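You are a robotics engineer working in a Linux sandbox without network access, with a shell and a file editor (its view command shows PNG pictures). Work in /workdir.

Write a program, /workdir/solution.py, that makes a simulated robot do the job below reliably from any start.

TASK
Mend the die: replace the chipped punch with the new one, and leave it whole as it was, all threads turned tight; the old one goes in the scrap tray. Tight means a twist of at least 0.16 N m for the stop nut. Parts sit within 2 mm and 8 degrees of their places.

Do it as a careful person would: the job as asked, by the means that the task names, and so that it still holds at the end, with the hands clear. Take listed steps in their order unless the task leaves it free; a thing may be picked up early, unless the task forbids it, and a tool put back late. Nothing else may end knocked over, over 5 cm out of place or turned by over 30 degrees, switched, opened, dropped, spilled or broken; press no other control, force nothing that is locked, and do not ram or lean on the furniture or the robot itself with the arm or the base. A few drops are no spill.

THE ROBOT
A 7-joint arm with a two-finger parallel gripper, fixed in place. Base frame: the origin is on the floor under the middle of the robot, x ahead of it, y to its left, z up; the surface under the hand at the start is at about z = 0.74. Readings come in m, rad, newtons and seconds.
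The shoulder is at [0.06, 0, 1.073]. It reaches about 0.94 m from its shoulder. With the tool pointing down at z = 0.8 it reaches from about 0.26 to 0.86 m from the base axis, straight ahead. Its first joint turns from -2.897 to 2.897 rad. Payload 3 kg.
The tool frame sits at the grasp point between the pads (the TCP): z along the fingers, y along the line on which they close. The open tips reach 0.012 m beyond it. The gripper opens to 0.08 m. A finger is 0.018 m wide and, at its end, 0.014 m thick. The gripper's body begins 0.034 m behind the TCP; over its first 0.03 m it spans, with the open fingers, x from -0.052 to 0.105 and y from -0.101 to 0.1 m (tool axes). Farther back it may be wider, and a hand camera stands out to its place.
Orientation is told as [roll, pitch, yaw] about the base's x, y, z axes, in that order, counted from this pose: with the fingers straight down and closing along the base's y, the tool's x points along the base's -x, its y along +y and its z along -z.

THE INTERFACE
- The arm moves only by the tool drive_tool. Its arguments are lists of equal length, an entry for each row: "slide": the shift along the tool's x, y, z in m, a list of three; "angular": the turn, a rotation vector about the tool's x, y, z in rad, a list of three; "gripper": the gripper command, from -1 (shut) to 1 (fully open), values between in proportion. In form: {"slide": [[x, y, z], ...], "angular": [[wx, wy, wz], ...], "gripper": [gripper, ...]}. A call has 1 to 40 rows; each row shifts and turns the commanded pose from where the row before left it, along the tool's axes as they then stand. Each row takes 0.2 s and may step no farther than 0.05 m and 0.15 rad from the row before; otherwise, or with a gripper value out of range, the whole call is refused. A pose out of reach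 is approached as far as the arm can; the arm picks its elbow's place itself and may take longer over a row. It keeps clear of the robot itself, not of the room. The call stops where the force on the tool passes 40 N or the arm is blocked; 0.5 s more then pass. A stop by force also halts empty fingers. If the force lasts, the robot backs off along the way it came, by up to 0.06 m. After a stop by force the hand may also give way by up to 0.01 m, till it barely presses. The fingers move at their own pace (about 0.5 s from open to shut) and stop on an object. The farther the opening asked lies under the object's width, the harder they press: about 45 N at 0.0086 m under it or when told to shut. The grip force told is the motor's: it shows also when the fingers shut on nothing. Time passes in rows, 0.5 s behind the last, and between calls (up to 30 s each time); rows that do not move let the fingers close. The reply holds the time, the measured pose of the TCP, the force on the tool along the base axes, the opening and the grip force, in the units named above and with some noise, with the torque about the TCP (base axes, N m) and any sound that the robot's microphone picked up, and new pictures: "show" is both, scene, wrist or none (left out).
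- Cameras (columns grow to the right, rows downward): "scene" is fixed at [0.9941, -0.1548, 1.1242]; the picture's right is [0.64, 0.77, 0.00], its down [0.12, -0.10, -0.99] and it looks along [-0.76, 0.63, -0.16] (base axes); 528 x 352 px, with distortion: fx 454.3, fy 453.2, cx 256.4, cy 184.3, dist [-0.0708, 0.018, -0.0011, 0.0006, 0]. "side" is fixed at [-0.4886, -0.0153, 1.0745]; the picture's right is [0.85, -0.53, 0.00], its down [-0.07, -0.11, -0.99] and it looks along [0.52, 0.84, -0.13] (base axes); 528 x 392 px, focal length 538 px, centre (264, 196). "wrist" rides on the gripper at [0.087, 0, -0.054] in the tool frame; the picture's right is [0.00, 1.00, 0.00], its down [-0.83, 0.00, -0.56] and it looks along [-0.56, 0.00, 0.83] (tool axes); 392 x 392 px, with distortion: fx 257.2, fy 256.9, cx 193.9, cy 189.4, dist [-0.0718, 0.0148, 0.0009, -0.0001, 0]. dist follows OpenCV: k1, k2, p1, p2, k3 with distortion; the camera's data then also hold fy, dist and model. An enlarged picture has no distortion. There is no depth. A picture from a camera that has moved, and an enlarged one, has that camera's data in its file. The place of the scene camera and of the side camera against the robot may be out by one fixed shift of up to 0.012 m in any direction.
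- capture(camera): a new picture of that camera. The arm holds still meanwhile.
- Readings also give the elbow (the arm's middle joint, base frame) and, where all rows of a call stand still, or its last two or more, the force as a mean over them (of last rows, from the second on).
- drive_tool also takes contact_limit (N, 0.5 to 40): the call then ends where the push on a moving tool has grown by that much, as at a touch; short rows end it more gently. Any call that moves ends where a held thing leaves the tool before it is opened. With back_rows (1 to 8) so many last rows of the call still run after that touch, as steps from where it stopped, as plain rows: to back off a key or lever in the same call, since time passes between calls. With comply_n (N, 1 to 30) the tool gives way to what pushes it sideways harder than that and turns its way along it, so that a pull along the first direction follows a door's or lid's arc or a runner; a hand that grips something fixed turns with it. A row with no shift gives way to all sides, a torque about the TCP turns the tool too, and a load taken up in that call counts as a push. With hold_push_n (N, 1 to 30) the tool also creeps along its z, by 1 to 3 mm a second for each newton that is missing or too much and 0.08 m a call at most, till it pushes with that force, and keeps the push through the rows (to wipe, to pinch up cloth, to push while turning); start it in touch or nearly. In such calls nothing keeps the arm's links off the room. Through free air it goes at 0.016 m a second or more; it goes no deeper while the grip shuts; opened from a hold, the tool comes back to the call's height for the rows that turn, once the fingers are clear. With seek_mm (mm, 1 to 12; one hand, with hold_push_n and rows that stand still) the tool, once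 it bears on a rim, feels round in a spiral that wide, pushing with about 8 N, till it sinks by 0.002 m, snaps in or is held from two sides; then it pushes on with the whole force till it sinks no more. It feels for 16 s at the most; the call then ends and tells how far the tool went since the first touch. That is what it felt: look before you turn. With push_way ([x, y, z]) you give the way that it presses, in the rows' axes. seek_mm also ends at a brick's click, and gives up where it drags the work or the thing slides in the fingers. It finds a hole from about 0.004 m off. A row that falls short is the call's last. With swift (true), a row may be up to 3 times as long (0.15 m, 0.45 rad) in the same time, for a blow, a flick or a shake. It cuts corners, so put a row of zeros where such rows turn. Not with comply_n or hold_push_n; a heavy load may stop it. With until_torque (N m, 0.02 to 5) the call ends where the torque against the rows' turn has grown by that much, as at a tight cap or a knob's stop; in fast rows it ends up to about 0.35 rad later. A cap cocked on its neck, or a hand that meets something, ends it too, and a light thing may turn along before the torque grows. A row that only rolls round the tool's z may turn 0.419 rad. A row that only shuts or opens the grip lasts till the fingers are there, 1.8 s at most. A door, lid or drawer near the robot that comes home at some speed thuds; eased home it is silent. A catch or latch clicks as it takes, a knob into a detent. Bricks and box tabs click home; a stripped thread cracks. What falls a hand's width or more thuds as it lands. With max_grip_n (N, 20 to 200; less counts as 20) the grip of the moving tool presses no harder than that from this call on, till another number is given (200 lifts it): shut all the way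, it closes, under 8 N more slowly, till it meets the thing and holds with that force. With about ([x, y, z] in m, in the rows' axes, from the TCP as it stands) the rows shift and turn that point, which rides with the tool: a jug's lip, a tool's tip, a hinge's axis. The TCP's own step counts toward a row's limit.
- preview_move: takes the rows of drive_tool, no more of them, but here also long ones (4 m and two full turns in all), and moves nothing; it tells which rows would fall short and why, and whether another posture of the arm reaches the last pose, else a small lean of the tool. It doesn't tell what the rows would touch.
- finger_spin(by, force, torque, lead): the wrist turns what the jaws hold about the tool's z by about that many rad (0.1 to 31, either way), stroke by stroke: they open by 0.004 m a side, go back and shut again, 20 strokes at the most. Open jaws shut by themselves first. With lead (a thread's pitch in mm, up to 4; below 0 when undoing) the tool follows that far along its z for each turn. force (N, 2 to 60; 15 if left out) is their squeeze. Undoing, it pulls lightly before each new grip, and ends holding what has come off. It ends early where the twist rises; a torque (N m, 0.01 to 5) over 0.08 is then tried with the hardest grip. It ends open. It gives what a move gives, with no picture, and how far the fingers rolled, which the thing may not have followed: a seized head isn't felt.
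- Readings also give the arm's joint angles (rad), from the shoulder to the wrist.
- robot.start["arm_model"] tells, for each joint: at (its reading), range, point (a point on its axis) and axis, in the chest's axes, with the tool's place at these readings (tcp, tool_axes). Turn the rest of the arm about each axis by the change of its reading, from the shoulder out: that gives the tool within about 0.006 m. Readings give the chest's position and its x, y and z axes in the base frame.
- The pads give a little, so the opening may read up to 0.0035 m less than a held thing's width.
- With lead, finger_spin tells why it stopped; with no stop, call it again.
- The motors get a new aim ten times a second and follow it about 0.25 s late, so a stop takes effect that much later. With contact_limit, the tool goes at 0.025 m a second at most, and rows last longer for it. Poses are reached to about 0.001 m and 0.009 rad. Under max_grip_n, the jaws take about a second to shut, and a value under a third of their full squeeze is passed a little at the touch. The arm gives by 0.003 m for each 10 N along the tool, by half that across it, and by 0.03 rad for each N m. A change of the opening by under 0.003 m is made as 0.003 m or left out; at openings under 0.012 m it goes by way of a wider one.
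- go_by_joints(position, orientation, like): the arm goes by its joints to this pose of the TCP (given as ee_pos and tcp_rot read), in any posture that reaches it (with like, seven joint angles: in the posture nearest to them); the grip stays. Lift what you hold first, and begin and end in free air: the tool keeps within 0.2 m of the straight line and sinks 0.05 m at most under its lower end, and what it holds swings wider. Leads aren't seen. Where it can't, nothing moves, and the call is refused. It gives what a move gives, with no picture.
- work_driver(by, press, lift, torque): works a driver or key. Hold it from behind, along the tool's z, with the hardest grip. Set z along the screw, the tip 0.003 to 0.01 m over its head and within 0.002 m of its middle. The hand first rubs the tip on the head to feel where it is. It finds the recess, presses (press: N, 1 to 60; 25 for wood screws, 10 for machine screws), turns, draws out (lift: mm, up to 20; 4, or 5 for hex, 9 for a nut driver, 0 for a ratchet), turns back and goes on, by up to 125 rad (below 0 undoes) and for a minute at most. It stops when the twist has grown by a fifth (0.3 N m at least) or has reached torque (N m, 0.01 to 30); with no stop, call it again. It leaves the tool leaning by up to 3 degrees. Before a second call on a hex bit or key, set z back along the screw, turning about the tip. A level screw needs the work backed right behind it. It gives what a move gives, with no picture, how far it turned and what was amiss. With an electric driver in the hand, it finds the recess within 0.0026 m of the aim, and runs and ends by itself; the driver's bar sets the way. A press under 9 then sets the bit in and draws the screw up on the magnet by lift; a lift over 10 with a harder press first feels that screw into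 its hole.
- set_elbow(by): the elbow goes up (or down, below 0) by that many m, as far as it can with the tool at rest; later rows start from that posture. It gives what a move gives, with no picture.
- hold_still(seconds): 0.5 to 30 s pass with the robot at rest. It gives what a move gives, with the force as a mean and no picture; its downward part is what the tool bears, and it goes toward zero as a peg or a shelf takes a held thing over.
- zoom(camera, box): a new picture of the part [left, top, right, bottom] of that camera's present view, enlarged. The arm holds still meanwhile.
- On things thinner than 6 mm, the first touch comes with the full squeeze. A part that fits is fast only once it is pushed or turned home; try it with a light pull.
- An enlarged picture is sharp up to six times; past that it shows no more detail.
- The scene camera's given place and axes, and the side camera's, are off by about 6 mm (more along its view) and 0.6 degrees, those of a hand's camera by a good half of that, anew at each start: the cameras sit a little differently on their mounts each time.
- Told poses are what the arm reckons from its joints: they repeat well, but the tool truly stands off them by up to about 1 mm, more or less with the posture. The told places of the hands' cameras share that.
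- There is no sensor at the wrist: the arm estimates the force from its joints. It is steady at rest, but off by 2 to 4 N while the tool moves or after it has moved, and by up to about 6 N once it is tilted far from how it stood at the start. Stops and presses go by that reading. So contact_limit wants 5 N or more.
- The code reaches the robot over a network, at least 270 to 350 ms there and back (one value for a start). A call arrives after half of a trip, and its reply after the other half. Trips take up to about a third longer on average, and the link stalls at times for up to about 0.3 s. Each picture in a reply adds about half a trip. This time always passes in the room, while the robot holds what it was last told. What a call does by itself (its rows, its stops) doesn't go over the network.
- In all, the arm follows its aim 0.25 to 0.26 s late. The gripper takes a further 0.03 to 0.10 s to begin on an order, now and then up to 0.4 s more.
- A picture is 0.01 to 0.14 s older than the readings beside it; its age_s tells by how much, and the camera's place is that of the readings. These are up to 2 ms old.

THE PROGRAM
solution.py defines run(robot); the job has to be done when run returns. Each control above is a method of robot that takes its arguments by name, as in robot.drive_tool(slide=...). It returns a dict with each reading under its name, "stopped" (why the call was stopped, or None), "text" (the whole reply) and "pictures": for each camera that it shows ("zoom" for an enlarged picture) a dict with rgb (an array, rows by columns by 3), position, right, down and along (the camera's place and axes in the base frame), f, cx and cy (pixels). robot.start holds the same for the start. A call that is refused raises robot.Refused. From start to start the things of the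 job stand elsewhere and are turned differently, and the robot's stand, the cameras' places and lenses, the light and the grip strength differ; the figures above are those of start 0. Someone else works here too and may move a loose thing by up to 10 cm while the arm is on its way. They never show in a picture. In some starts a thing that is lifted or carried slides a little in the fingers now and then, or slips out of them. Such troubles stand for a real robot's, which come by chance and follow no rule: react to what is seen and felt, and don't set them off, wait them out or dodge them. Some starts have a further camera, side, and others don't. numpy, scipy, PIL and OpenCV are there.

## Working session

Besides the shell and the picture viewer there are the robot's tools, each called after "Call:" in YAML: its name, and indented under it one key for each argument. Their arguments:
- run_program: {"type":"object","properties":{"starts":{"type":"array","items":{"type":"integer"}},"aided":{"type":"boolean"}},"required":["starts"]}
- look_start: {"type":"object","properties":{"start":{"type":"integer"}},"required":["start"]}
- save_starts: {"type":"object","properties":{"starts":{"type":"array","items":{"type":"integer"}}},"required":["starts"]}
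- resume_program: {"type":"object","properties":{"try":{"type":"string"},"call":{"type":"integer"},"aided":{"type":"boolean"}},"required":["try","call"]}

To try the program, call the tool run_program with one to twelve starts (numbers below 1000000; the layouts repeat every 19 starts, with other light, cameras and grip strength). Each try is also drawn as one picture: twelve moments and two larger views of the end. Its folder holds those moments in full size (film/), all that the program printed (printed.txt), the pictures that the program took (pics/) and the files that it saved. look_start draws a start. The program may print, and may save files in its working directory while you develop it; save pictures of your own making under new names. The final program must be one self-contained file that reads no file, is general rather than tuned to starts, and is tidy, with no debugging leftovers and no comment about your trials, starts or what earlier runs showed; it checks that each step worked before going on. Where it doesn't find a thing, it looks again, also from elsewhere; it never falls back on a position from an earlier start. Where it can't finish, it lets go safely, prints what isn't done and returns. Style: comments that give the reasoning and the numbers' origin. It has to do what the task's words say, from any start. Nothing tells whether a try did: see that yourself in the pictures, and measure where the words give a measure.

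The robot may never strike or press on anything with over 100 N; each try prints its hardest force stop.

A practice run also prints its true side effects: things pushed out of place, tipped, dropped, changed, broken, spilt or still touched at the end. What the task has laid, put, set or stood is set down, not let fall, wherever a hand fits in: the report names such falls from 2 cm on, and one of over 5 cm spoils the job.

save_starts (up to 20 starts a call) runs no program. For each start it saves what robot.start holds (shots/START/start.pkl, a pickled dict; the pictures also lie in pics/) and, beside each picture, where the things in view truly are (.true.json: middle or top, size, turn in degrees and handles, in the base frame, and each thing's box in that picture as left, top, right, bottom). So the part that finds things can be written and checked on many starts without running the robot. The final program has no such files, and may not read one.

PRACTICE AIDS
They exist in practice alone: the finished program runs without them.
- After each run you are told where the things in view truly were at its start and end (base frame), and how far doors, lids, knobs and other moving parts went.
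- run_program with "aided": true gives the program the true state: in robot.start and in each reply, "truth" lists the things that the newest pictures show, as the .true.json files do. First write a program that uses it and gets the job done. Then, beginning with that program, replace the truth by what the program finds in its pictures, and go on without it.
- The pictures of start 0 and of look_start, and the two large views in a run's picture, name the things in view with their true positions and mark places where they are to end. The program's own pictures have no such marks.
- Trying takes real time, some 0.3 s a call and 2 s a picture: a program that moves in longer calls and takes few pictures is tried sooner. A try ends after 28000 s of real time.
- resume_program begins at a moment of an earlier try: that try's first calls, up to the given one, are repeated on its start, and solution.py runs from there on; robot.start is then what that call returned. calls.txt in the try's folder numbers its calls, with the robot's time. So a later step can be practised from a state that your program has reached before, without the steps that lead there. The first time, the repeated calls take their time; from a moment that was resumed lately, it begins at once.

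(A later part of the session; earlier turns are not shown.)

Call:
run_program:
  starts: [20,23,24,36,31,26]
  aided: true

```text
start 20: the program ran to its end; ended at 279 s after 70 calls; force stops 0; side effects: die nut0 is still touched; picture: runs/016_start20/film.png
truly, at the start (base frame, m): die ring middle [0.659, 0.21, 0.769], turned -90.0 degrees; die spring middle [0.659, 0.262, 0.778], turned -90.0 degrees; die spring middle [0.659, 0.158, 0.778], turned -90.0 degrees; punch plate middle [0.659, 0.21, 0.803], turned -90.0 degrees; punch middle [0.752, 0.316, 0.758], turned 132.0 degrees; backing pad middle [0.659, 0.21, 0.824], turned -90.0 degrees; shank plate middle [0.659, 0.21, 0.847], turned -90.0 degrees; stop nut middle [0.659, 0.262, 0.847], turned -90.0 degrees; stop nut middle [0.659, 0.158, 0.847], turned -90.0 degrees; chipped punch middle [0.659, 0.21, 0.804], turned -90.0 degrees; die scrap top [0.68, -0.125, 0.744], turned -90.0 degrees
truly, at the end (base frame, m): die ring middle [0.659, 0.21, 0.769], turned -90.0 degrees; die spring middle [0.659, 0.262, 0.778], turned -90.0 degrees; die spring middle [0.659, 0.158, 0.778], turned -90.0 degrees; punch plate middle [0.659, 0.21, 0.803], turned -90.0 degrees; punch middle [0.752, 0.316, 0.758], turned 132.0 degrees; backing pad middle [0.659, 0.21, 0.824], turned -90.0 degrees; shank plate middle [0.659, 0.21, 0.847], turned -90.0 degrees; stop nut middle [0.659, 0.263, 0.918], turned -35.0 degrees; stop nut middle [0.659, 0.158, 0.847], turned -90.0 degrees; chipped punch middle [0.659, 0.21, 0.804], turned -90.0 degrees; die scrap top [0.68, -0.125, 0.744], turned -90.0 degrees; die leaflet middle [0.915, 0.192, 0.873], turned -88.0 degrees; punch stand middle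 [0.759, 0.02, 0.751], turned -90.0 degrees; scrap tray middle [0.68, -0.125, 0.755], turned -90.0 degrees
left nut: there is no room to set it down
Stopped: trouble. Not done: take off the left nut; take off the right nut; take off the shank plate; take off the backing pad; put the chipped punch in the scrap tray; fit the new punch; fit the backing pad; fit the shank plate; screw the left nut tight; screw the right nut tight; check the die and the tray.

start 23: the program ran to its end; ended at 477 s after 90 calls; force stops 0; side effects: die nut1 is still touched; picture: runs/016_start23/film.png
truly, at the start (base frame, m): die ring middle [0.609, 0.46, 0.769], turned -90.0 degrees; die spring middle [0.609, 0.512, 0.778], turned -90.0 degrees; die spring middle [0.609, 0.408, 0.778], turned -90.0 degrees; punch plate middle [0.61, 0.46, 0.803], turned -90.0 degrees; punch middle [0.724, 0.26, 0.751], turned -76.0 degrees; backing pad middle [0.61, 0.46, 0.824], turned -90.0 degrees; shank plate middle [0.61, 0.46, 0.847], turned -90.0 degrees; stop nut middle [0.609, 0.512, 0.847], turned -90.0 degrees; stop nut middle [0.609, 0.408, 0.847], turned -90.0 degrees; chipped punch middle [0.61, 0.46, 0.804], turned -90.0 degrees; die scrap top [0.629, 0.125, 0.744], turned -90.0 degrees
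truly, at the end (base frame, m): die ring middle [0.609, 0.46, 0.769], turned -90.0 degrees; die spring middle [0.609, 0.512, 0.778], turned -90.0 degrees; die spring middle [0.609, 0.408, 0.778], turned -90.0 degrees; punch plate middle [0.61, 0.46, 0.803], turned -90.0 degrees; punch middle [0.724, 0.26, 0.751], turned -76.0 degrees; backing pad middle [0.61, 0.46, 0.824], turned -90.0 degrees; shank plate middle [0.61, 0.46, 0.847], turned -90.0 degrees; stop nut middle [0.502, 0.46, 0.747], turned 94.0 degrees; stop nut middle [0.609, 0.408, 0.918], turned -15.0 degrees; chipped punch middle [0.61, 0.46, 0.804], turned -90.0 degrees; die scrap top [0.629, 0.125, 0.744], turned -90.0 degrees; punch stand middle [0.66, 0.263, 0.751], turned -75.0 degrees; die leaflet middle [0.886, 0.501, 0.873], turned -94.0 degrees; scrap tray middle [0.629, 0.125, 0.755], turned -90.0 degrees
right nut: there is no room to set it down
Stopped: trouble. Not done: take off the right nut; take off the shank plate; take off the backing pad; put the chipped punch in the scrap tray; fit the new punch; fit the backing pad; fit the shank plate; screw the left nut tight; screw the right nut tight; check the die and the tray.

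start 24: the program ran to its end; ended at 295 s after 66 calls; force stops 0; side effects: die nut0 is still touched; picture: runs/016_start24/film.png
truly, at the start (base frame, m): die ring middle [0.659, 0.41, 0.769], turned -90.0 degrees; die spring middle [0.659, 0.462, 0.778], turned -90.0 degrees; die spring middle [0.659, 0.358, 0.778], turned -90.0 degrees; punch plate middle [0.659, 0.41, 0.803], turned -90.0 degrees; punch middle [0.711, 0.365, 0.758], turned -63.0 degrees; backing pad middle [0.659, 0.41, 0.824], turned -90.0 degrees; shank plate middle [0.659, 0.41, 0.847], turned -90.0 degrees; stop nut middle [0.659, 0.462, 0.847], turned -90.0 degrees; stop nut middle [0.659, 0.358, 0.847], turned -90.0 degrees; chipped punch middle [0.659, 0.41, 0.804], turned -90.0 degrees; die scrap top [0.641, 0.242, 0.744], turned -14.0 degrees
truly, at the end (base frame, m): die ring middle [0.659, 0.41, 0.769], turned -90.0 degrees; die spring middle [0.659, 0.462, 0.778], turned -90.0 degrees; die spring middle [0.659, 0.358, 0.778], turned -90.0 degrees; punch plate middle [0.659, 0.41, 0.803], turned -90.0 degrees; punch middle [0.711, 0.365, 0.758], turned -63.0 degrees; shank plate middle [0.659, 0.41, 0.847], turned -90.0 degrees; stop nut middle [0.659, 0.462, 0.918], turned -24.0 degrees; stop nut middle [0.659, 0.358, 0.847], turned -90.0 degrees; die scrap top [0.641, 0.242, 0.744], turned -14.0 degrees; die leaflet middle [0.897, 0.361, 0.873], turned -90.0 degrees; scrap tray middle [0.641, 0.242, 0.755], turned -14.0 degrees; punch stand middle [0.759, 0.22, 0.751], turned -90.0 degrees
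left nut: there is no room to set it down
Stopped: trouble. Not done: take off the left nut; take off the right nut; take off the shank plate; take off the backing pad; put the chipped punch in the scrap tray; fit the new punch; fit the backing pad; fit the shank plate; screw the left nut tight; screw the right nut tight; check the die and the tray.

start 36: the program ran to its end; ended at 169 s after 93 calls; force stops 0; side effects: none; picture: runs/016_start36/film.png
truly, at the start (base frame, m): die ring middle [0.759, 0.31, 0.769], turned -90.0 degrees; die spring middle [0.759, 0.362, 0.778], turned -90.0 degrees; die spring middle [0.759, 0.258, 0.778], turned -90.0 degrees; punch plate middle [0.759, 0.31, 0.803], turned -90.0 degrees; punch middle [0.841, 0.272, 0.758], turned 65.0 degrees; backing pad middle [0.759, 0.31, 0.824], turned -90.0 degrees; shank plate middle [0.759, 0.31, 0.847], turned -90.0 degrees; stop nut middle [0.759, 0.362, 0.847], turned -90.0 degrees; stop nut middle [0.759, 0.258, 0.847], turned -90.0 degrees; chipped punch middle [0.759, 0.31, 0.804], turned -90.0 degrees; die scrap top [0.78, -0.025, 0.744], turned -90.0 degrees
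truly, at the end (base frame, m): die ring middle [0.759, 0.31, 0.769], turned -90.0 degrees; die spring middle [0.759, 0.362, 0.778], turned -90.0 degrees; die spring middle [0.759, 0.258, 0.778], turned -90.0 degrees; punch plate middle [0.759, 0.31, 0.803], turned -90.0 degrees; punch middle [0.841, 0.272, 0.758], turned 65.0 degrees; backing pad middle [0.759, 0.31, 0.824], turned -90.0 degrees; shank plate middle [0.759, 0.31, 0.847], turned -90.0 degrees; stop nut middle [0.759, 0.362, 0.847], turned -90.0 degrees; stop nut middle [0.759, 0.258, 0.847], turned -90.0 degrees; chipped punch middle [0.759, 0.31, 0.804], turned -90.0 degrees; die scrap top [0.78, -0.025, 0.744], turned -90.0 degrees; scrap tray middle [0.78, -0.025, 0.755], turned -90.0 degrees
Stopped: the scrap tray was not found. Not done: find the die, the tray and the new punch; take off the left nut; take off the right nut; take off the shank plate; take off the backing pad; put the chipped punch in the scrap tray; fit the new punch; fit the backing pad; fit the shank plate; screw the left nut tight; screw the right nut tight; check the die and the tray.

start 31: the program ran to its end; ended at 615 s after 96 calls; force stops 0; side effects: die nut1 is still touched; picture: runs/016_start31/film.png
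truly, at the start (base frame, m): die ring middle [0.65, -0.495, 0.769], turned -135.0 degrees; die spring middle [0.687, -0.458, 0.778], turned -135.0 degrees; die spring middle [0.613, -0.532, 0.778], turned -135.0 degrees; punch plate middle [0.65, -0.495, 0.803], turned -135.0 degrees; punch middle [0.551, -0.507, 0.758], turned 6.0 degrees; backing pad middle [0.65, -0.495, 0.824], turned -135.0 degrees; shank plate middle [0.65, -0.495, 0.847], turned -135.0 degrees; stop nut middle [0.687, -0.458, 0.847], turned -135.0 degrees; stop nut middle [0.613, -0.532, 0.847], turned -135.0 degrees; chipped punch middle [0.65, -0.495, 0.804], turned -135.0 degrees; die scrap top [0.427, -0.746, 0.744], turned -135.0 degrees
truly, at the end (base frame, m): die ring middle [0.65, -0.495, 0.769], turned -135.0 degrees; die spring middle [0.687, -0.458, 0.778], turned -135.0 degrees; die spring middle [0.613, -0.532, 0.778], turned -135.0 degrees; punch plate middle [0.65, -0.495, 0.803], turned -135.0 degrees; punch middle [0.551, -0.507, 0.758], turned 6.0 degrees; backing pad middle [0.65, -0.495, 0.824], turned -135.0 degrees; shank plate middle [0.65, -0.495, 0.847], turned -135.0 degrees; stop nut middle [0.573, -0.418, 0.747], turned -84.0 degrees; stop nut middle [0.614, -0.531, 0.918], turned -112.0 degrees; chipped punch middle [0.65, -0.495, 0.804], turned -135.0 degrees; die scrap top [0.427, -0.746, 0.744], turned -135.0 degrees; punch stand middle [0.586, -0.7, 0.751], turned -135.0 degrees; die leaflet middle [0.858, -0.677, 0.873], turned -134.0 degrees; scrap tray middle [0.427, -0.746, 0.755], turned -135.0 degrees
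right nut: there is no room to set it down
Stopped: trouble. Not done: take off the right nut; take off the shank plate; take off the backing pad; put the chipped punch in the scrap tray; fit the new punch; fit the backing pad; fit the shank plate; screw the left nut tight; screw the right nut tight; check the die and the tray.

start 26: the program ran to its end; ended at 285 s after 58 calls; force stops 0; side effects: die nut0 is still touched; picture: runs/016_start26/film.png
truly, at the start (base frame, m): die ring middle [0.759, 0.21, 0.769], turned -90.0 degrees; die spring middle [0.759, 0.262, 0.778], turned -90.0 degrees; die spring middle [0.759, 0.158, 0.778], turned -90.0 degrees; punch plate middle [0.76, 0.21, 0.803], turned -90.0 degrees; punch middle [0.86, 0.252, 0.758], turned 110.0 degrees; backing pad middle [0.76, 0.21, 0.824], turned -90.0 degrees; shank plate middle [0.76, 0.21, 0.847], turned -90.0 degrees; stop nut middle [0.76, 0.262, 0.847], turned -90.0 degrees; stop nut middle [0.76, 0.158, 0.847], turned -90.0 degrees; chipped punch middle [0.76, 0.21, 0.804], turned -90.0 degrees; die scrap top [0.735, 0.039, 0.744], turned -39.0 degrees; scrap tray middle [0.735, 0.039, 0.755], turned -39.0 degrees
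truly, at the end (base frame, m): die ring middle [0.759, 0.21, 0.769], turned -90.0 degrees; die spring middle [0.759, 0.262, 0.778], turned -90.0 degrees; die spring middle [0.759, 0.158, 0.778], turned -90.0 degrees; punch plate middle [0.76, 0.21, 0.803], turned -90.0 degrees; punch middle [0.86, 0.252, 0.758], turned 110.0 degrees; backing pad middle [0.76, 0.21, 0.824], turned -90.0 degrees; shank plate middle [0.76, 0.21, 0.847], turned -90.0 degrees; stop nut middle [0.76, 0.262, 0.919], turned 83.0 degrees; stop nut middle [0.76, 0.158, 0.847], turned -90.0 degrees; chipped punch middle [0.76, 0.21, 0.804], turned -90.0 degrees; die scrap top [0.735, 0.039, 0.744], turned -39.0 degrees; die leaflet middle [1.011, 0.177, 0.873], turned -90.0 degrees; scrap tray middle [0.735, 0.039, 0.755], turned -39.0 degrees; punch stand middle [0.86, 0.02, 0.751], turned -90.0 degrees
left nut: there is no room to set it down
Stopped: trouble. Not done: take off the left nut; take off the right nut; take off the shank plate; take off the backing pad; put the chipped punch in the scrap tray; fit the new punch; fit the backing pad; fit the shank plate; screw the left nut tight; screw the right nut tight; check the die and the tray.
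```

```bash
cd /workdir && cat mk.sh && wc -l src/*.py && cat src/a_geom.py src/b_parts.py
```

```text
#!/bin/sh
# ./mk.sh dev -> solution.py with the logging wrapper; ./mk.sh -> plain
cd /workdir; cat src/*.py > solution.py
[ "$1" = dev ] && cat dev/wrap.py $2 >> solution.py
python -c "import solution" && wc -l solution.py
  202 src/a_geom.py
   48 src/b_parts.py
  192 src/c_vision.py
  127 src/d_find.py
  145 src/e_arm.py
  184 src/f_bench.py
  307 src/g_job.py
 1205 total
from functools import lru_cache
from itertools import product

import numpy as np
import cv2
from scipy.optimize import least_squares
from scipy.spatial.transform import Rotation

MM = 0.001
UP = np.array([0.0, 0.0, 1.0])
TABLE = 0.74
SHOULDER = np.array([0.06, 0.0, 1.073])


# ---------------------------------------------------------------- geometry

def turn(vector):
    return cv2.Rodrigues(np.asarray(vector, float))[0]


def turn_z(angle):
    return turn([0.0, 0.0, angle])


def turn_vector(R):
    return Rotation.from_matrix(R).as_rotvec()


def wrap(angle, period=2 * np.pi):
    return (angle + period / 2) % period - period / 2


def norm(v):
    return float(np.linalg.norm(v))


def circle(steps):
    return np.arange(steps) * 2 * np.pi / steps


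def azimuth(p):
    return float(np.arctan2(p[1] - SHOULDER[1], p[0] - SHOULDER[0]))


def at_height(p, z):
    return np.array([p[0], p[1], z])


class Pose:
    """A rigid placement: local points x lie at R x + t."""

    def __init__(self, t=(0, 0, 0), R=None):
        self.t = np.array(t, float)
        self.R = np.eye(3) if R is None else np.array(R, float)

    def __call__(self, x):
        return np.asarray(x, float) @ self.R.T + self.t

    def __mul__(self, other):
        return Pose(self(other.t), self.R @ other.R)

    def inverse(self):
        return Pose(-self.R.T @ self.t, self.R.T)

    def shifted(self, by):
        return Pose(self.t + by, self.R)

    def nudged(self, x):
        """Shifted by x[:3] and turned by x[3:] about its own origin, in outer axes."""
        return Pose(self.t + x[:3], turn(x[3:]) @ self.R)

    @property
    def heading(self):
        """Direction of the local y axis, as a turn about the vertical."""
        return float(np.arctan2(-self.R[0, 1], self.R[1, 1]))

    @property
    def tilt(self):
        return float(np.arccos(np.clip(self.R[2, 2], -1, 1)))


class Shape:
    """Cylinders and slabs, given in mm: the edges they show and the space they fill."""

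    def __init__(self):
        self.points, self.tangents = np.zeros((0, 3)), np.zeros((0, 3))
        self.walls, self.cylinders, self.boxes = [], [], []

    def _add(self, points, tangents):
        self.points = np.vstack([self.points, points * MM])
        self.tangents = np.vstack([self.tangents, tangents])
        return self

    def ring(self, r, z, x=0, y=0, start=0, span=2 * np.pi):
        n = max(3, int(r * span / 1.2))
        a = start + (np.arange(n) + 0.5) * span / n
        return self._add(np.c_[x + r * np.cos(a), y + r * np.sin(a), np.full(n, z)],
                         np.c_[-np.sin(a), np.cos(a), np.zeros(n)])

    def line(self, a, b):
        a, b = np.array(a, float), np.array(b, float)
        n = max(2, int(norm(b - a) / 2.5))
        return self._add(a + np.outer((np.arange(n) + 0.5) / n, b - a),
                         np.tile((b - a) / norm(b - a), (n, 1)))

    def outline(self, hx, hy, z, corner):
        for s in (-1, 1):
            self.line((corner - hx, s * hy, z), (hx - corner, s * hy, z))
            self.line((s * hx, corner - hy, z), (s * hx, hy - corner, z))
        for i, (sx, sy) in enumerate(((1, 1), (-1, 1), (-1, -1), (1, -1))):
            self.ring(corner, z, sx * (hx - corner), sy * (hy - corner), i * np.pi / 2, np.pi / 2)
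        return self

    def block(self, low, high):
        self.boxes.append((np.array(low) * MM, np.array(high) * MM))
        return self

    def box(self, xs, ys, zs):
        """A block between these limits, with its twelve edges."""
        for i in (0, 1):
            for k in (0, 1):
                self.line((xs[0], ys[i], zs[k]), (xs[1], ys[i], zs[k]))
                self.line((xs[i], ys[0], zs[k]), (xs[i], ys[1], zs[k]))
                self.line((xs[i], ys[k], zs[0]), (xs[i], ys[k], zs[1]))
        return self.block(*np.sort([xs, ys, zs]).T)

    def slab(self, hx, hy, z0, z1, corner):
        self.outline(hx, hy, z0, corner).outline(hx, hy, z1, corner)
        self.block((-hx, corner - hy, z0), (hx, hy - corner, z1))
        return self.block((corner - hx, -hy, z0), (hx - corner, hy, z1))

    def rod(self, r, z0, z1, x=0, y=0, bevels=(0, 0)):
        """A cylinder with its two rims; a bevelled rim shows two edges, and None none."""
        self.walls.append(np.array([x, y, z0, z1, r]) * MM)
        inset = [b or 0 for b in bevels]
        self.cylinders.append(np.array([x, y, z0 + inset[0], z1 - inset[1], r]) * MM)
        for z, inward, bevel in ((z0, 1, bevels[0]), (z1, -1, bevels[1])):
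            if bevel is not None:
                self.ring(r - bevel, z, x, y)
            if bevel:
                self.ring(r, z + inward * bevel, x, y)
        return self

    def join(self, other, x=0, y=0, z=0):
        d = np.array([x, y, z]) * MM
        self._add((other.points + d) / MM, other.tangents)
        for mine, theirs in ((self.walls, other.walls), (self.cylinders, other.cylinders)):
            mine += [c + [d[0], d[1], d[2], d[2], 0] for c in theirs]
        self.boxes += [(low + d, high + d) for low, high in other.boxes]
        return self

    def corners(self):
        """For each solid, points whose convex hull it is."""
        for low, high in self.boxes:
            yield np.array(list(product(*zip(low, high))))
        for x, y, z0, z1, r in self.cylinders:
            yield np.array([(x + r * np.cos(a), y + r * np.sin(a), z) for a in circle(16) for z in (z0, z1)])

    def hides(self, points, eye, skin=0.3 * MM):
        """Which points are out of sight from the eye (both in this shape's frame)."""
        d = eye - points
        d[np.abs(d) < 1e-9] = 1e-9
        hidden = np.zeros(len(points), bool)
        for low, high in self.boxes:
            a, b = (low + skin - points) / d, (high - skin - points) / d
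            hidden |= np.minimum(a, b).max(1).clip(0) < np.maximum(a, b).min(1).clip(None, 1)
        flat = (d[:, :2] ** 2).sum(1)
        for x, y, z0, z1, r in self.cylinders:
            o = points[:, :2] - [x, y]
            middle = -(o * d[:, :2]).sum(1) / flat
            half = np.sqrt((middle ** 2 - ((o ** 2).sum(1) - (r - skin) ** 2) / flat).clip(0))
            a, b = (z0 + skin - points[:, 2]) / d[:, 2], (z1 - skin - points[:, 2]) / d[:, 2]
            hidden |= (np.maximum(middle - half, np.minimum(a, b)).clip(0)
                       < np.minimum(middle + half, np.maximum(a, b)).clip(None, 1))
        return hidden

    def edges(self, eye):
        """Points and tangents of the rims and outlines that are in sight from the eye."""
        points, tangents = [self.points], [self.tangents]
        for x, y, z0, z1, r in self.walls:
            d = eye[:2] - [x, y]
            if norm(d) > r:
                z = np.arange(z0 + MM, z1 - 0.7 * MM, MM)
                for side in (-1, 1):
                    a = np.arctan2(d[1], d[0]) + side * np.arccos(r / norm(d))
                    points.append(np.c_[np.tile([x + r * np.cos(a), y + r * np.sin(a)], (len(z), 1)), z])
                    tangents.append(np.tile(UP, (len(z), 1)))
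        points, tangents = np.vstack(points), np.vstack(tangents)
        seen = ~self.hides(points, eye)
        return points[seen], tangents[seen]

    def distance(self, points):
        """How far each point is from the solid (0 inside)."""
        gap = np.full(len(points), np.inf)
        for low, high in self.boxes:
            out = np.maximum(low - points, points - high).clip(0)
            gap = np.minimum(gap, np.linalg.norm(out, axis=1))
        for x, y, z0, z1, r in self.cylinders:
            radial = (np.hypot(points[:, 0] - x, points[:, 1] - y) - r).clip(0)
            axial = np.maximum(z0 - points[:, 2], points[:, 2] - z1).clip(0)
            gap = np.minimum(gap, np.hypot(radial, axial))
        return gap


# ---------------------------------------------------------------- the parts
# Sizes in mm, measured in enlarged hand-camera pictures. Each part's origin is the middle of
# its underside. The die's x runs from post to post and its y away from the robot.

POST = 52
NUT = Shape().rod(13.9, 3.2, 13).rod(8, 0, 3.2, bevels=(0, None)).ring(4.3, 13).ring(4.3, 0)
PAD = Shape().rod(17, 0, 12, bevels=(0, 0.8)).ring(13.5, 0)
PUNCH = Shape().rod(12.5, 22, 36, bevels=(0, 0.8)).rod(7.5, 0, 22, bevels=(0.8, None))
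PLATE = (Shape().slab(68, 20, 0.2, 10.1, 6).rod(10, 10, 34, bevels=(0, 1.3))
         .ring(7.5, 10, POST).ring(7.5, 10, -POST))
FRAME = Shape().slab(91.7, 40, 0, 17, 3).slab(68, 20, 58.2, 68.3, 6)
for _x in (-1, 1):
    FRAME.rod(7, 68, 101, _x * POST, bevels=(None, 0)).rod(4, 101, 114, _x * POST, bevels=(None, 0.8))
    FRAME.cylinders.append(np.array([_x * POST, 0, 17, 58, 12.5]) * MM)  # spring
    FRAME.ring(5.5, 22, _x * 80, 27).ring(5.5, 22, _x * 80, -27)  # bolt heads
FRAME.cylinders.append(np.array([0, 0, 17, 40, 18]) * MM)  # die ring
WHOLE = Shape().join(FRAME).join(PAD, z=78).join(PLATE, z=90).join(NUT, POST, z=101).join(NUT, -POST, z=101)
STAND = Shape().slab(58, 25, 0, 22, 2)
TRAY = Shape().outline(55, 45, 30, 7).outline(52, 42, 30, 4).outline(55, 45, 0, 7)
TRAY.block((-53, -43, 0), (53, 43, 4))
for _x in (-1, 1):
    TRAY.block((_x * 53.5 - 1.5, -42, 0), (_x * 53.5 + 1.5, 42, 30))
    TRAY.block((-52, _x * 43.5 - 1.5, 0), (52, _x * 43.5 + 1.5, 30))
CARD = Shape().block((-450, 0, 0), (450, 200, 330))


@lru_cache
def jaws(opening):
    """The fingers at this opening (mm) and the face of the gripper's body, in the tool frame."""
    shape, h = Shape().box((-19, 19), (-100, 100), (-45, -34)), opening / 2
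    for s in (-1, 1):
        shape.box((-9, 9), (s * h, s * (h + 14.5)), (-6, 12))
        shape.box((-10, 10), (s * (h + 7), s * (h + 20)), (-15, -6))
        shape.box((-10.5, 10.5), (s * (h + 7), s * (h + 26)), (-34, -15))
    return shape


@lru_cache
def hand(opening):
    """The jaws with the rest of the gripper, its plug, and the camera on its stalk."""
    shape = Shape().join(jaws(opening))
    for half, zs in ((23, (-62, -45)), (26, (-85, -62)), (33, (-105, -85))):
        shape.box((-half, half), (-101, 101), zs)
    shape.box((-54, -26), (-22, 22), (-85, -45))
    shape.box((26, 50), (-8, 8), (-100, -80)).box((50, 77), (-8, 8), (-92, -68))
    return shape.box((76, 113), (-14, 14), (-83, -46))
```

```bash
cd /workdir && cat src/c_vision.py src/d_find.py
```

```text
# ---------------------------------------------------------------- fitting shapes to pictures

class View:
    """A picture without distortion, its camera's pose, and the things known to block its sight."""

    def __init__(self, picture, mount=None, blockers=(), grey=None):
        rgb = np.ascontiguousarray(picture["rgb"], np.uint8)
        self.f, self.centre = picture["f"], np.array([picture["cx"], picture["cy"]])
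        if picture.get("dist") is not None:
            K = np.array([[self.f, 0, self.centre[0]], [0, self.f, self.centre[1]], [0, 0, 1]])
            lens = K.copy()
            lens[1, 1] = picture.get("fy", self.f)
            rgb = cv2.undistort(rgb, lens, np.array(picture["dist"], float), None, K)
        axes = np.column_stack([picture["right"], picture["down"], picture["along"]])
        self.told = Pose(picture["position"], Rotation.from_matrix(axes).as_matrix())
        self.camera = self.told * mount if mount else self.told
        self.blockers = list(blockers)
        self.rgb = rgb
        self.size = np.array(rgb.shape[1::-1])
        # On a log scale an edge is as strong in shade as in light; the offset keeps grain in
        # the blacks from counting as edges.
        self.log = np.log(rgb.astype(np.float32) + 25)
        self._slopes = {}
        # The table fills most of a whole picture, so its median takes out the colour cast.
        self.grey = np.median(rgb.reshape(-1, 3), axis=0) if grey is None else grey
        self.hsv = cv2.cvtColor(np.float32(cv2.GaussianBlur(rgb, (0, 0), 0.7) / self.grey), cv2.COLOR_RGB2HSV)

    def project(self, points):
        q = self.camera.inverse()(points)
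        return self.centre + self.f * q[..., :2] / np.maximum(q[..., 2:], 1e-3)

    def inside(self, pixels, margin=3):
        return ((pixels >= margin) & (pixels <= self.size - 1 - margin)).all(-1)

    def on_plane(self, pixels, z):
        """Where the rays through these pixels meet the level z."""
        pixels = np.atleast_2d(pixels)
        rays = np.c_[(pixels - self.centre) / self.f, np.ones(len(pixels))] @ self.camera.R.T
        return self.camera.t + rays * ((z - self.camera.t[2]) / np.minimum(rays[:, 2], -1e-3))[:, None]

    def scale(self, point):
        """Pixels per metre at that point."""
        return self.f / max(self.camera.inverse()(point)[2], 0.02)

    def blocked(self, points):
        hidden = np.zeros(len(points), bool)
        for shape, pose in self.blockers:
            back = pose.inverse()
            hidden |= shape.hides(back(points), back(self.camera.t), skin=-0.7 * MM)
        return hidden

    def coloured(self, colour):
        return cv2.inRange(self.hsv, *np.array(colour, np.float32).T.copy()) > 0

    def at(self, image, points):
        """The image's values where these points appear; 0 outside the picture."""
        pixels = self.project(points)
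        u, v = np.moveaxis(pixels.round().clip(0, self.size - 1).astype(int), -1, 0)
        return image[v, u] * self.inside(pixels, 0)

    def covered(self, things, margin=0):
        """The pixels that these (shape, pose) pairs fill, and so many more around them."""
        mask = np.zeros(self.rgb.shape[:2], np.uint8)
        for shape, pose in things:
            for corners in shape.corners():
                pixels = self.project(pose(corners)).clip(-2e4, 2e4)
                cv2.fillConvexPoly(mask, cv2.convexHull(pixels.round().astype(np.int32)), 1)
        return cv2.dilate(mask, np.ones((2 * margin + 1,) * 2, np.uint8)) > 0

    def slopes(self, blur):
        """The x and y gradients of the three colours, scaled so that a step reads as its height."""
        if blur not in self._slopes:
            soft = cv2.GaussianBlur(self.log, (0, 0), blur)
            gain = np.sqrt(2 * np.pi * (blur ** 2 + 1)) / 8
            self._slopes[blur] = [cv2.Sobel(soft, -1, *d, scale=gain) for d in ((1, 0), (0, 1))]
        return self._slopes[blur]

    def contrast(self, pixels, normals, blur):
        """Edge strength across and along the given normals, at rows of pixels."""
        where = pixels.astype(np.float32)
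        gx, gy = (np.concatenate([cv2.remap(g, where[i:i + 30000], None, cv2.INTER_LINEAR)
                                  for i in range(0, len(where), 30000)]) for g in self.slopes(blur))
        nx, ny = normals[..., :1].astype(np.float32), normals[..., 1:].astype(np.float32)
        return (np.sqrt(((gx * nx + gy * ny) ** 2).mean(-1)),
                np.sqrt(((gy * nx - gx * ny) ** 2).mean(-1)))

    def outline(self, shape, pose, clip=True):
        """The shape's edge points in sight: local points, pixels and normals in the picture."""
        points, tangents = shape.edges(pose.inverse()(self.camera.t))
        pixels = self.project(pose(points))
        along = self.project(pose(points + 1e-4 * tangents)) - pixels
        normals = along[:, ::-1] * [1, -1] / (np.linalg.norm(along, axis=1, keepdims=True) + 1e-12)
        keep = self.inside(pixels) & ~self.blocked(pose(points)) if clip else slice(None)
        return points[keep], pixels[keep], normals[keep]


FAINT = 0.035  # an edge of this log contrast stands clear of the grain and the table's smudges


def edge_worth(across, along):
    """0 to 1: is there an edge that runs the expected way? Strong clutter gains nothing."""
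    return across ** 2 / (across ** 2 + 6 * along ** 2 + FAINT ** 2)


def agreement(views, shape, pose):
    """Mean worth of the picture's edges where the shape should show some, to within a pixel."""
    worth = []
    for view in views:
        _, pixels, normals = view.outline(shape, pose)
        if len(pixels):
            spots = pixels[:, None] + np.array([-1, 0, 1])[None, :, None] * normals[:, None]
            worth.append(edge_worth(*view.contrast(spots, normals[:, None], 1.0)).max(1))
    worth = np.concatenate(worth) if worth else np.zeros(0)
    return float(worth.sum() / max(len(worth), 40))


def sweep(views, shape, pose, shifts, blur=1.5, most=80):
    """Edge agreement of the shape at each of many small shifts."""
    total, count = np.zeros(len(shifts)), np.zeros(len(shifts))
    for view in views:
        points, _, normals = view.outline(shape, pose, clip=False)
        pick = np.linspace(0, len(points) - 1, min(most, len(points))).astype(int)
        world = pose(points[pick])[None] + shifts[:, None]
        pixels = view.project(world)
        seen = view.inside(pixels)
        if view.blockers:
            seen &= ~view.blocked(world.reshape(-1, 3)).reshape(seen.shape)
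        total += (edge_worth(*view.contrast(pixels, normals[pick][None], blur)) * seen).sum(1)
        count += seen.sum(1)
    return total / np.maximum(count, most / 2)


def grid(*reaches, step):
    """Shifts on a lattice out to the given reach along x, y and z."""
    axes = [np.arange(-round(r / step), round(r / step) + 1) * step for r in reaches]
    return np.stack(np.meshgrid(*axes, indexing="ij"), -1).reshape(-1, 3)


def refine(views, shape, pose, slack, reach=2 * MM):
    """Pull the shape's edges onto the picture's. slack: how far (m, rad) each of the six
    freedoms may be expected to be off, 0 for one that is known."""
    slack = np.array(slack, float)
    free = np.flatnonzero(slack)
    x = np.zeros(6)
    for shrink in (1, 1, 0.6, 0.6, 0.35, 0.35, 0.2, 0.2):
        now = pose.nudged(x)
        rows, wants, weights = [], [], []
        for view in views:
            points, pixels, normals = view.outline(shape, now)
            if len(points) < 8:
                continue
            span = max(2.0, reach * shrink * view.scale(now.t))
            offsets = np.arange(-np.ceil(span) - 1, np.ceil(span) + 1.1, 0.5)
            across, along = view.contrast(pixels[:, None] + offsets[None, :, None] * normals[:, None],
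                                          normals[:, None], 1.0)
            a, b, c = across[:, :-2], across[:, 1:-1], across[:, 2:]
            worth = edge_worth(across, along)[:, 1:-1] * ((b >= a) & (b > c))
            best = (worth * b ** 0.3 * np.exp(-(offsets[1:-1] / span) ** 2)).argmax(1)
            i = np.arange(len(points))
            a, b, c = a[i, best], b[i, best], c[i, best]
            want = offsets[1:-1][best] + (0.25 * (a - c) / np.minimum(a - 2 * b + c, -1e-9)).clip(-0.5, 0.5)
            rows.append(np.column_stack([
                ((view.project(pose.nudged(x + 1e-5 * np.eye(6)[k])(points)) - pixels) * normals).sum(1) / 1e-5
                for k in free]))
            wants.append(want)
            weights.append(worth[i, best] ** 2 / (1 + (want / (0.4 * span)) ** 2) ** 2)
        if not rows:
            break
        J, want, w = np.vstack(rows), np.concatenate(wants), np.concatenate(weights)
        # Neighbouring points err alike, so each counts as if it were 2 px uncertain.
        prior = (2 / slack[free]) ** 2
        x[free] += np.linalg.solve(J.T @ (w[:, None] * J) + np.diag(prior), J.T @ (w * want) - prior * x[free])
    return pose.nudged(x)


def fit(views, shape, guesses, reach, slack):
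    """The best pose near any of the guesses, and its agreement with the pictures.
    reach: how far to search along x, y and z."""
    scale = views[0].scale(guesses[0].t)
    step = max(1.5 / scale, max(reach) / (8 if min(reach) else 14))
    shifts = grid(*reach, step=step)
    starts = []
    for guess in guesses:
        scores = sweep(views, shape, guess, shifts, max(1.0, round(0.5 * step * scale)))
        starts.append((scores.max(), guess.shifted(shifts[scores.argmax()])))
    results = []
    for _, pose in sorted(starts, key=lambda start: -start[0])[:6]:
        pose = refine(views, shape, refine(views, shape, pose, slack, 1.5 * step + MM), slack, MM)
        results.append((pose, agreement(views, shape, pose)))
    return max(results, key=lambda result: result[1])


# ---------------------------------------------------------------- finding things
# Ranges of hue (degrees), saturation and brightness, with the table's grey as white of 1.

BRASS = ((28, 55), (0.33, 1), (0.6, 9))
GREEN = ((115, 205), (0.1, 1), (0, 1.05))
BLUE = ((200, 250), (0.3, 1), (0, 1.3))
ORANGE = ((5, 28), (0.58, 1), (0.6, 9))
WOOD = ((24, 42), (0.28, 0.62), (0.7, 9))
WHITE = ((0, 360), (0, 0.22), (1.28, 9))


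def blobs(mask, least=1):
    """The pixels of each connected patch, the largest first."""
    count, labels, stats, _ = cv2.connectedComponentsWithStats(mask.astype(np.uint8))
    order = sorted(range(1, count), key=lambda i: -stats[i, cv2.CC_STAT_AREA])
    return [np.argwhere(labels == i)[:, ::-1] for i in order if stats[i, cv2.CC_STAT_AREA] >= least]


def facing_robot(pose):
    """The die is the same from both sides: take the pose whose y points away from the robot."""
    away = pose.R[:2, 1] @ (pose.t - SHOULDER)[:2] > 0
    return pose if away else pose * Pose(R=turn_z(np.pi))


def spot_die(view):
    """Rough poses of the die with their scores: two brass nuts, a post's span apart, over blue
    springs and a green base. The card's drawings of it are too small and have white round them."""
    brass, green, blue, white = (cv2.dilate(view.coloured(c).astype(np.uint8), np.ones((3, 3), np.uint8))
                                 for c in (BRASS, GREEN, BLUE, WHITE))
    nuts = np.array([(x, 0, 109) for x in (-POST, POST)]) * MM
    between = np.array([(x, 0, 104) for x in (-24, 24)]) * MM
    base = np.array(list(product((-84, -64, -32, 0, 32, 64, 84), (-33, 33), (14,)))) * MM
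    springs = np.array(list(product((-POST, POST), (-9, 9), (28, 40)))) * MM
    around = np.array(list(product((-115, 0, 115), (-60, 60), (0,)))) * MM
    found = []
    for patch in blobs(view.coloured(BRASS), 4)[:60]:
        nut = view.on_plane(patch.mean(0), TABLE + nuts[0, 2])[0]
        if 0.3 < norm((nut - SHOULDER)[:2]) < 1.0:
            poses = [Pose(at_height(nut, TABLE), turn_z(a)) * Pose([POST * MM, 0, 0]) for a in circle(60)]

            def share(mask, probes):
                return view.at(mask, np.array([pose(probes) for pose in poses])).mean(1)

            score = (share(brass, nuts) ** 2 * (share(green, base) + 0.5 * share(blue, springs))
                     * (1 - share(brass, between)) * (1 - share(white, around)))
            # Neighbouring headings score alike; smoothing finds the middle of the run.
            best = (score + np.roll(score, 1) + np.roll(score, -1)).argmax()
            found.append((score[best], facing_robot(poses[best])))
    return sorted((guess for guess in found if guess[0] > 0.1), key=lambda guess: -guess[0])


def calibrate(cameras, seen):
    """The hand camera's error on its mount and the die's true pose, from the camera's told poses
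    and where the die seemed to be from each. Only one mount makes all the sightings agree."""
    start = Pose(at_height(seen[0].t, TABLE), turn_z(seen[0].heading))
    top = [0, 0, 0.1]  # the fit is surest where the edges crowd, at the top plate

    def unpack(x):
        return Pose().nudged(x[:6]), start.nudged(np.r_[x[6:9], 0, 0, x[9]])

    def misfit(x):
        mount, die = unpack(x)
        # Each term is divided by its usual size: the mount's as told, a sighting's as measured.
        terms = [x[:3] / (4 * MM), x[3:6] / 0.007, [x[8] / (2 * MM)]]
        for camera, pose in zip(cameras, seen):
            pose = camera * mount * camera.inverse() * pose
            terms += [(pose(top) - die(top)) / (0.4 * MM), turn_vector(pose.R @ die.R.T) / 0.004]
        return np.concatenate(terms)

    return unpack(least_squares(misfit, np.zeros(10), x_scale=MM, loss="soft_l1", f_scale=2).x)


def spot_card(view, die, hidden):
    """The instruction card as an obstacle: it leans back from the near edge of the white patch
    behind the die. It is taken as steeper (27 degrees) than it looks (30)."""
    white = cv2.morphologyEx(np.uint8(view.coloured(WHITE) & ~hidden), cv2.MORPH_OPEN, np.ones((3, 3), np.uint8))
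    points = die.inverse()(view.on_plane(np.argwhere(white)[:, ::-1].reshape(-1, 2), die.t[2]))
    points = points[(points[:, 1] > 0.05) & (points[:, 1] < 0.4)]
    if len(points) < 500:
        return None
    edges = []
    for angle in np.arange(-0.6, 0.61, 0.02):
        depth = points @ turn_z(angle)[:, 1]
        near = np.percentile(depth, 1)
        edges.append(((depth < near + 8 * MM).sum(), angle, near - 2 * MM))
    _, angle, near = max(edges)
    return die * Pose(R=turn_z(angle)) * Pose([0, near, 0], turn([-np.radians(27), 0, 0]))


def spot_block(view, shape, colour, level, hidden):
    """A tray or block of this colour that stands on the table, or None."""
    size = np.ptp(shape.points, axis=0)
    area = size[0] * size[1] * view.scale(view.on_plane(view.size / 2, level)[0]) ** 2
    for patch in blobs(view.coloured(colour) & ~hidden, 0.35 * area)[:4]:
        if len(patch) < 2.5 * area:
            middle = at_height(view.on_plane(patch, level + 0.7 * size[2]).mean(0), level)
            guesses = [Pose(middle, turn_z(a / 2)) for a in circle(30)]
            pose, score = fit([view], shape, guesses, (0.025, 0.025, 0), (0.01, 0.01, 0, 0, 0, 0.1))
            if score > 0.45 and view.at(~hidden, pose(shape.points)).mean() > 0.8:
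                return pose
    return None


def odd_spots(view, hidden, level):
    """Places with crisp edges that no known thing explains, the likeliest first. Smudges and
    shadows are soft: they show more on a coarse scale than on a fine one."""
    fine, coarse = (np.sqrt((gx ** 2 + gy ** 2).mean(-1)) for gx, gy in (view.slopes(1.2), view.slopes(3.5)))
    crisp = (fine - 0.4 * coarse - np.median(fine)).clip(0)
    size = 0.012 * view.scale(view.on_plane(view.size / 2, level)[0])
    density = cv2.GaussianBlur(np.float32(crisp ** 2 / (crisp ** 2 + FAINT ** 2) * ~hidden), (0, 0), size)
    spots = []
    _, peak, _, pixel = cv2.minMaxLoc(density)
    while peak > 0.1:  # a punch gives 0.2 to 0.6
        spots.append(view.on_plane(pixel, level)[0])
        cv2.circle(density, pixel, int(2.5 * size), 0, -1)
        _, peak, _, pixel = cv2.minMaxLoc(density)
    return spots


def resting(shape, middle, level, tilt=0.0, heading=0.0):
    """The shape's pose when it rests on that level, tipped so far about its y, around that point."""
    R = turn_z(heading) @ turn([0, tilt, 0])
    points = shape.points @ R.T
    low, high = points.min(0), points.max(0)
    return Pose(at_height(middle - (low + high) / 2, level - low[2]), R)
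```

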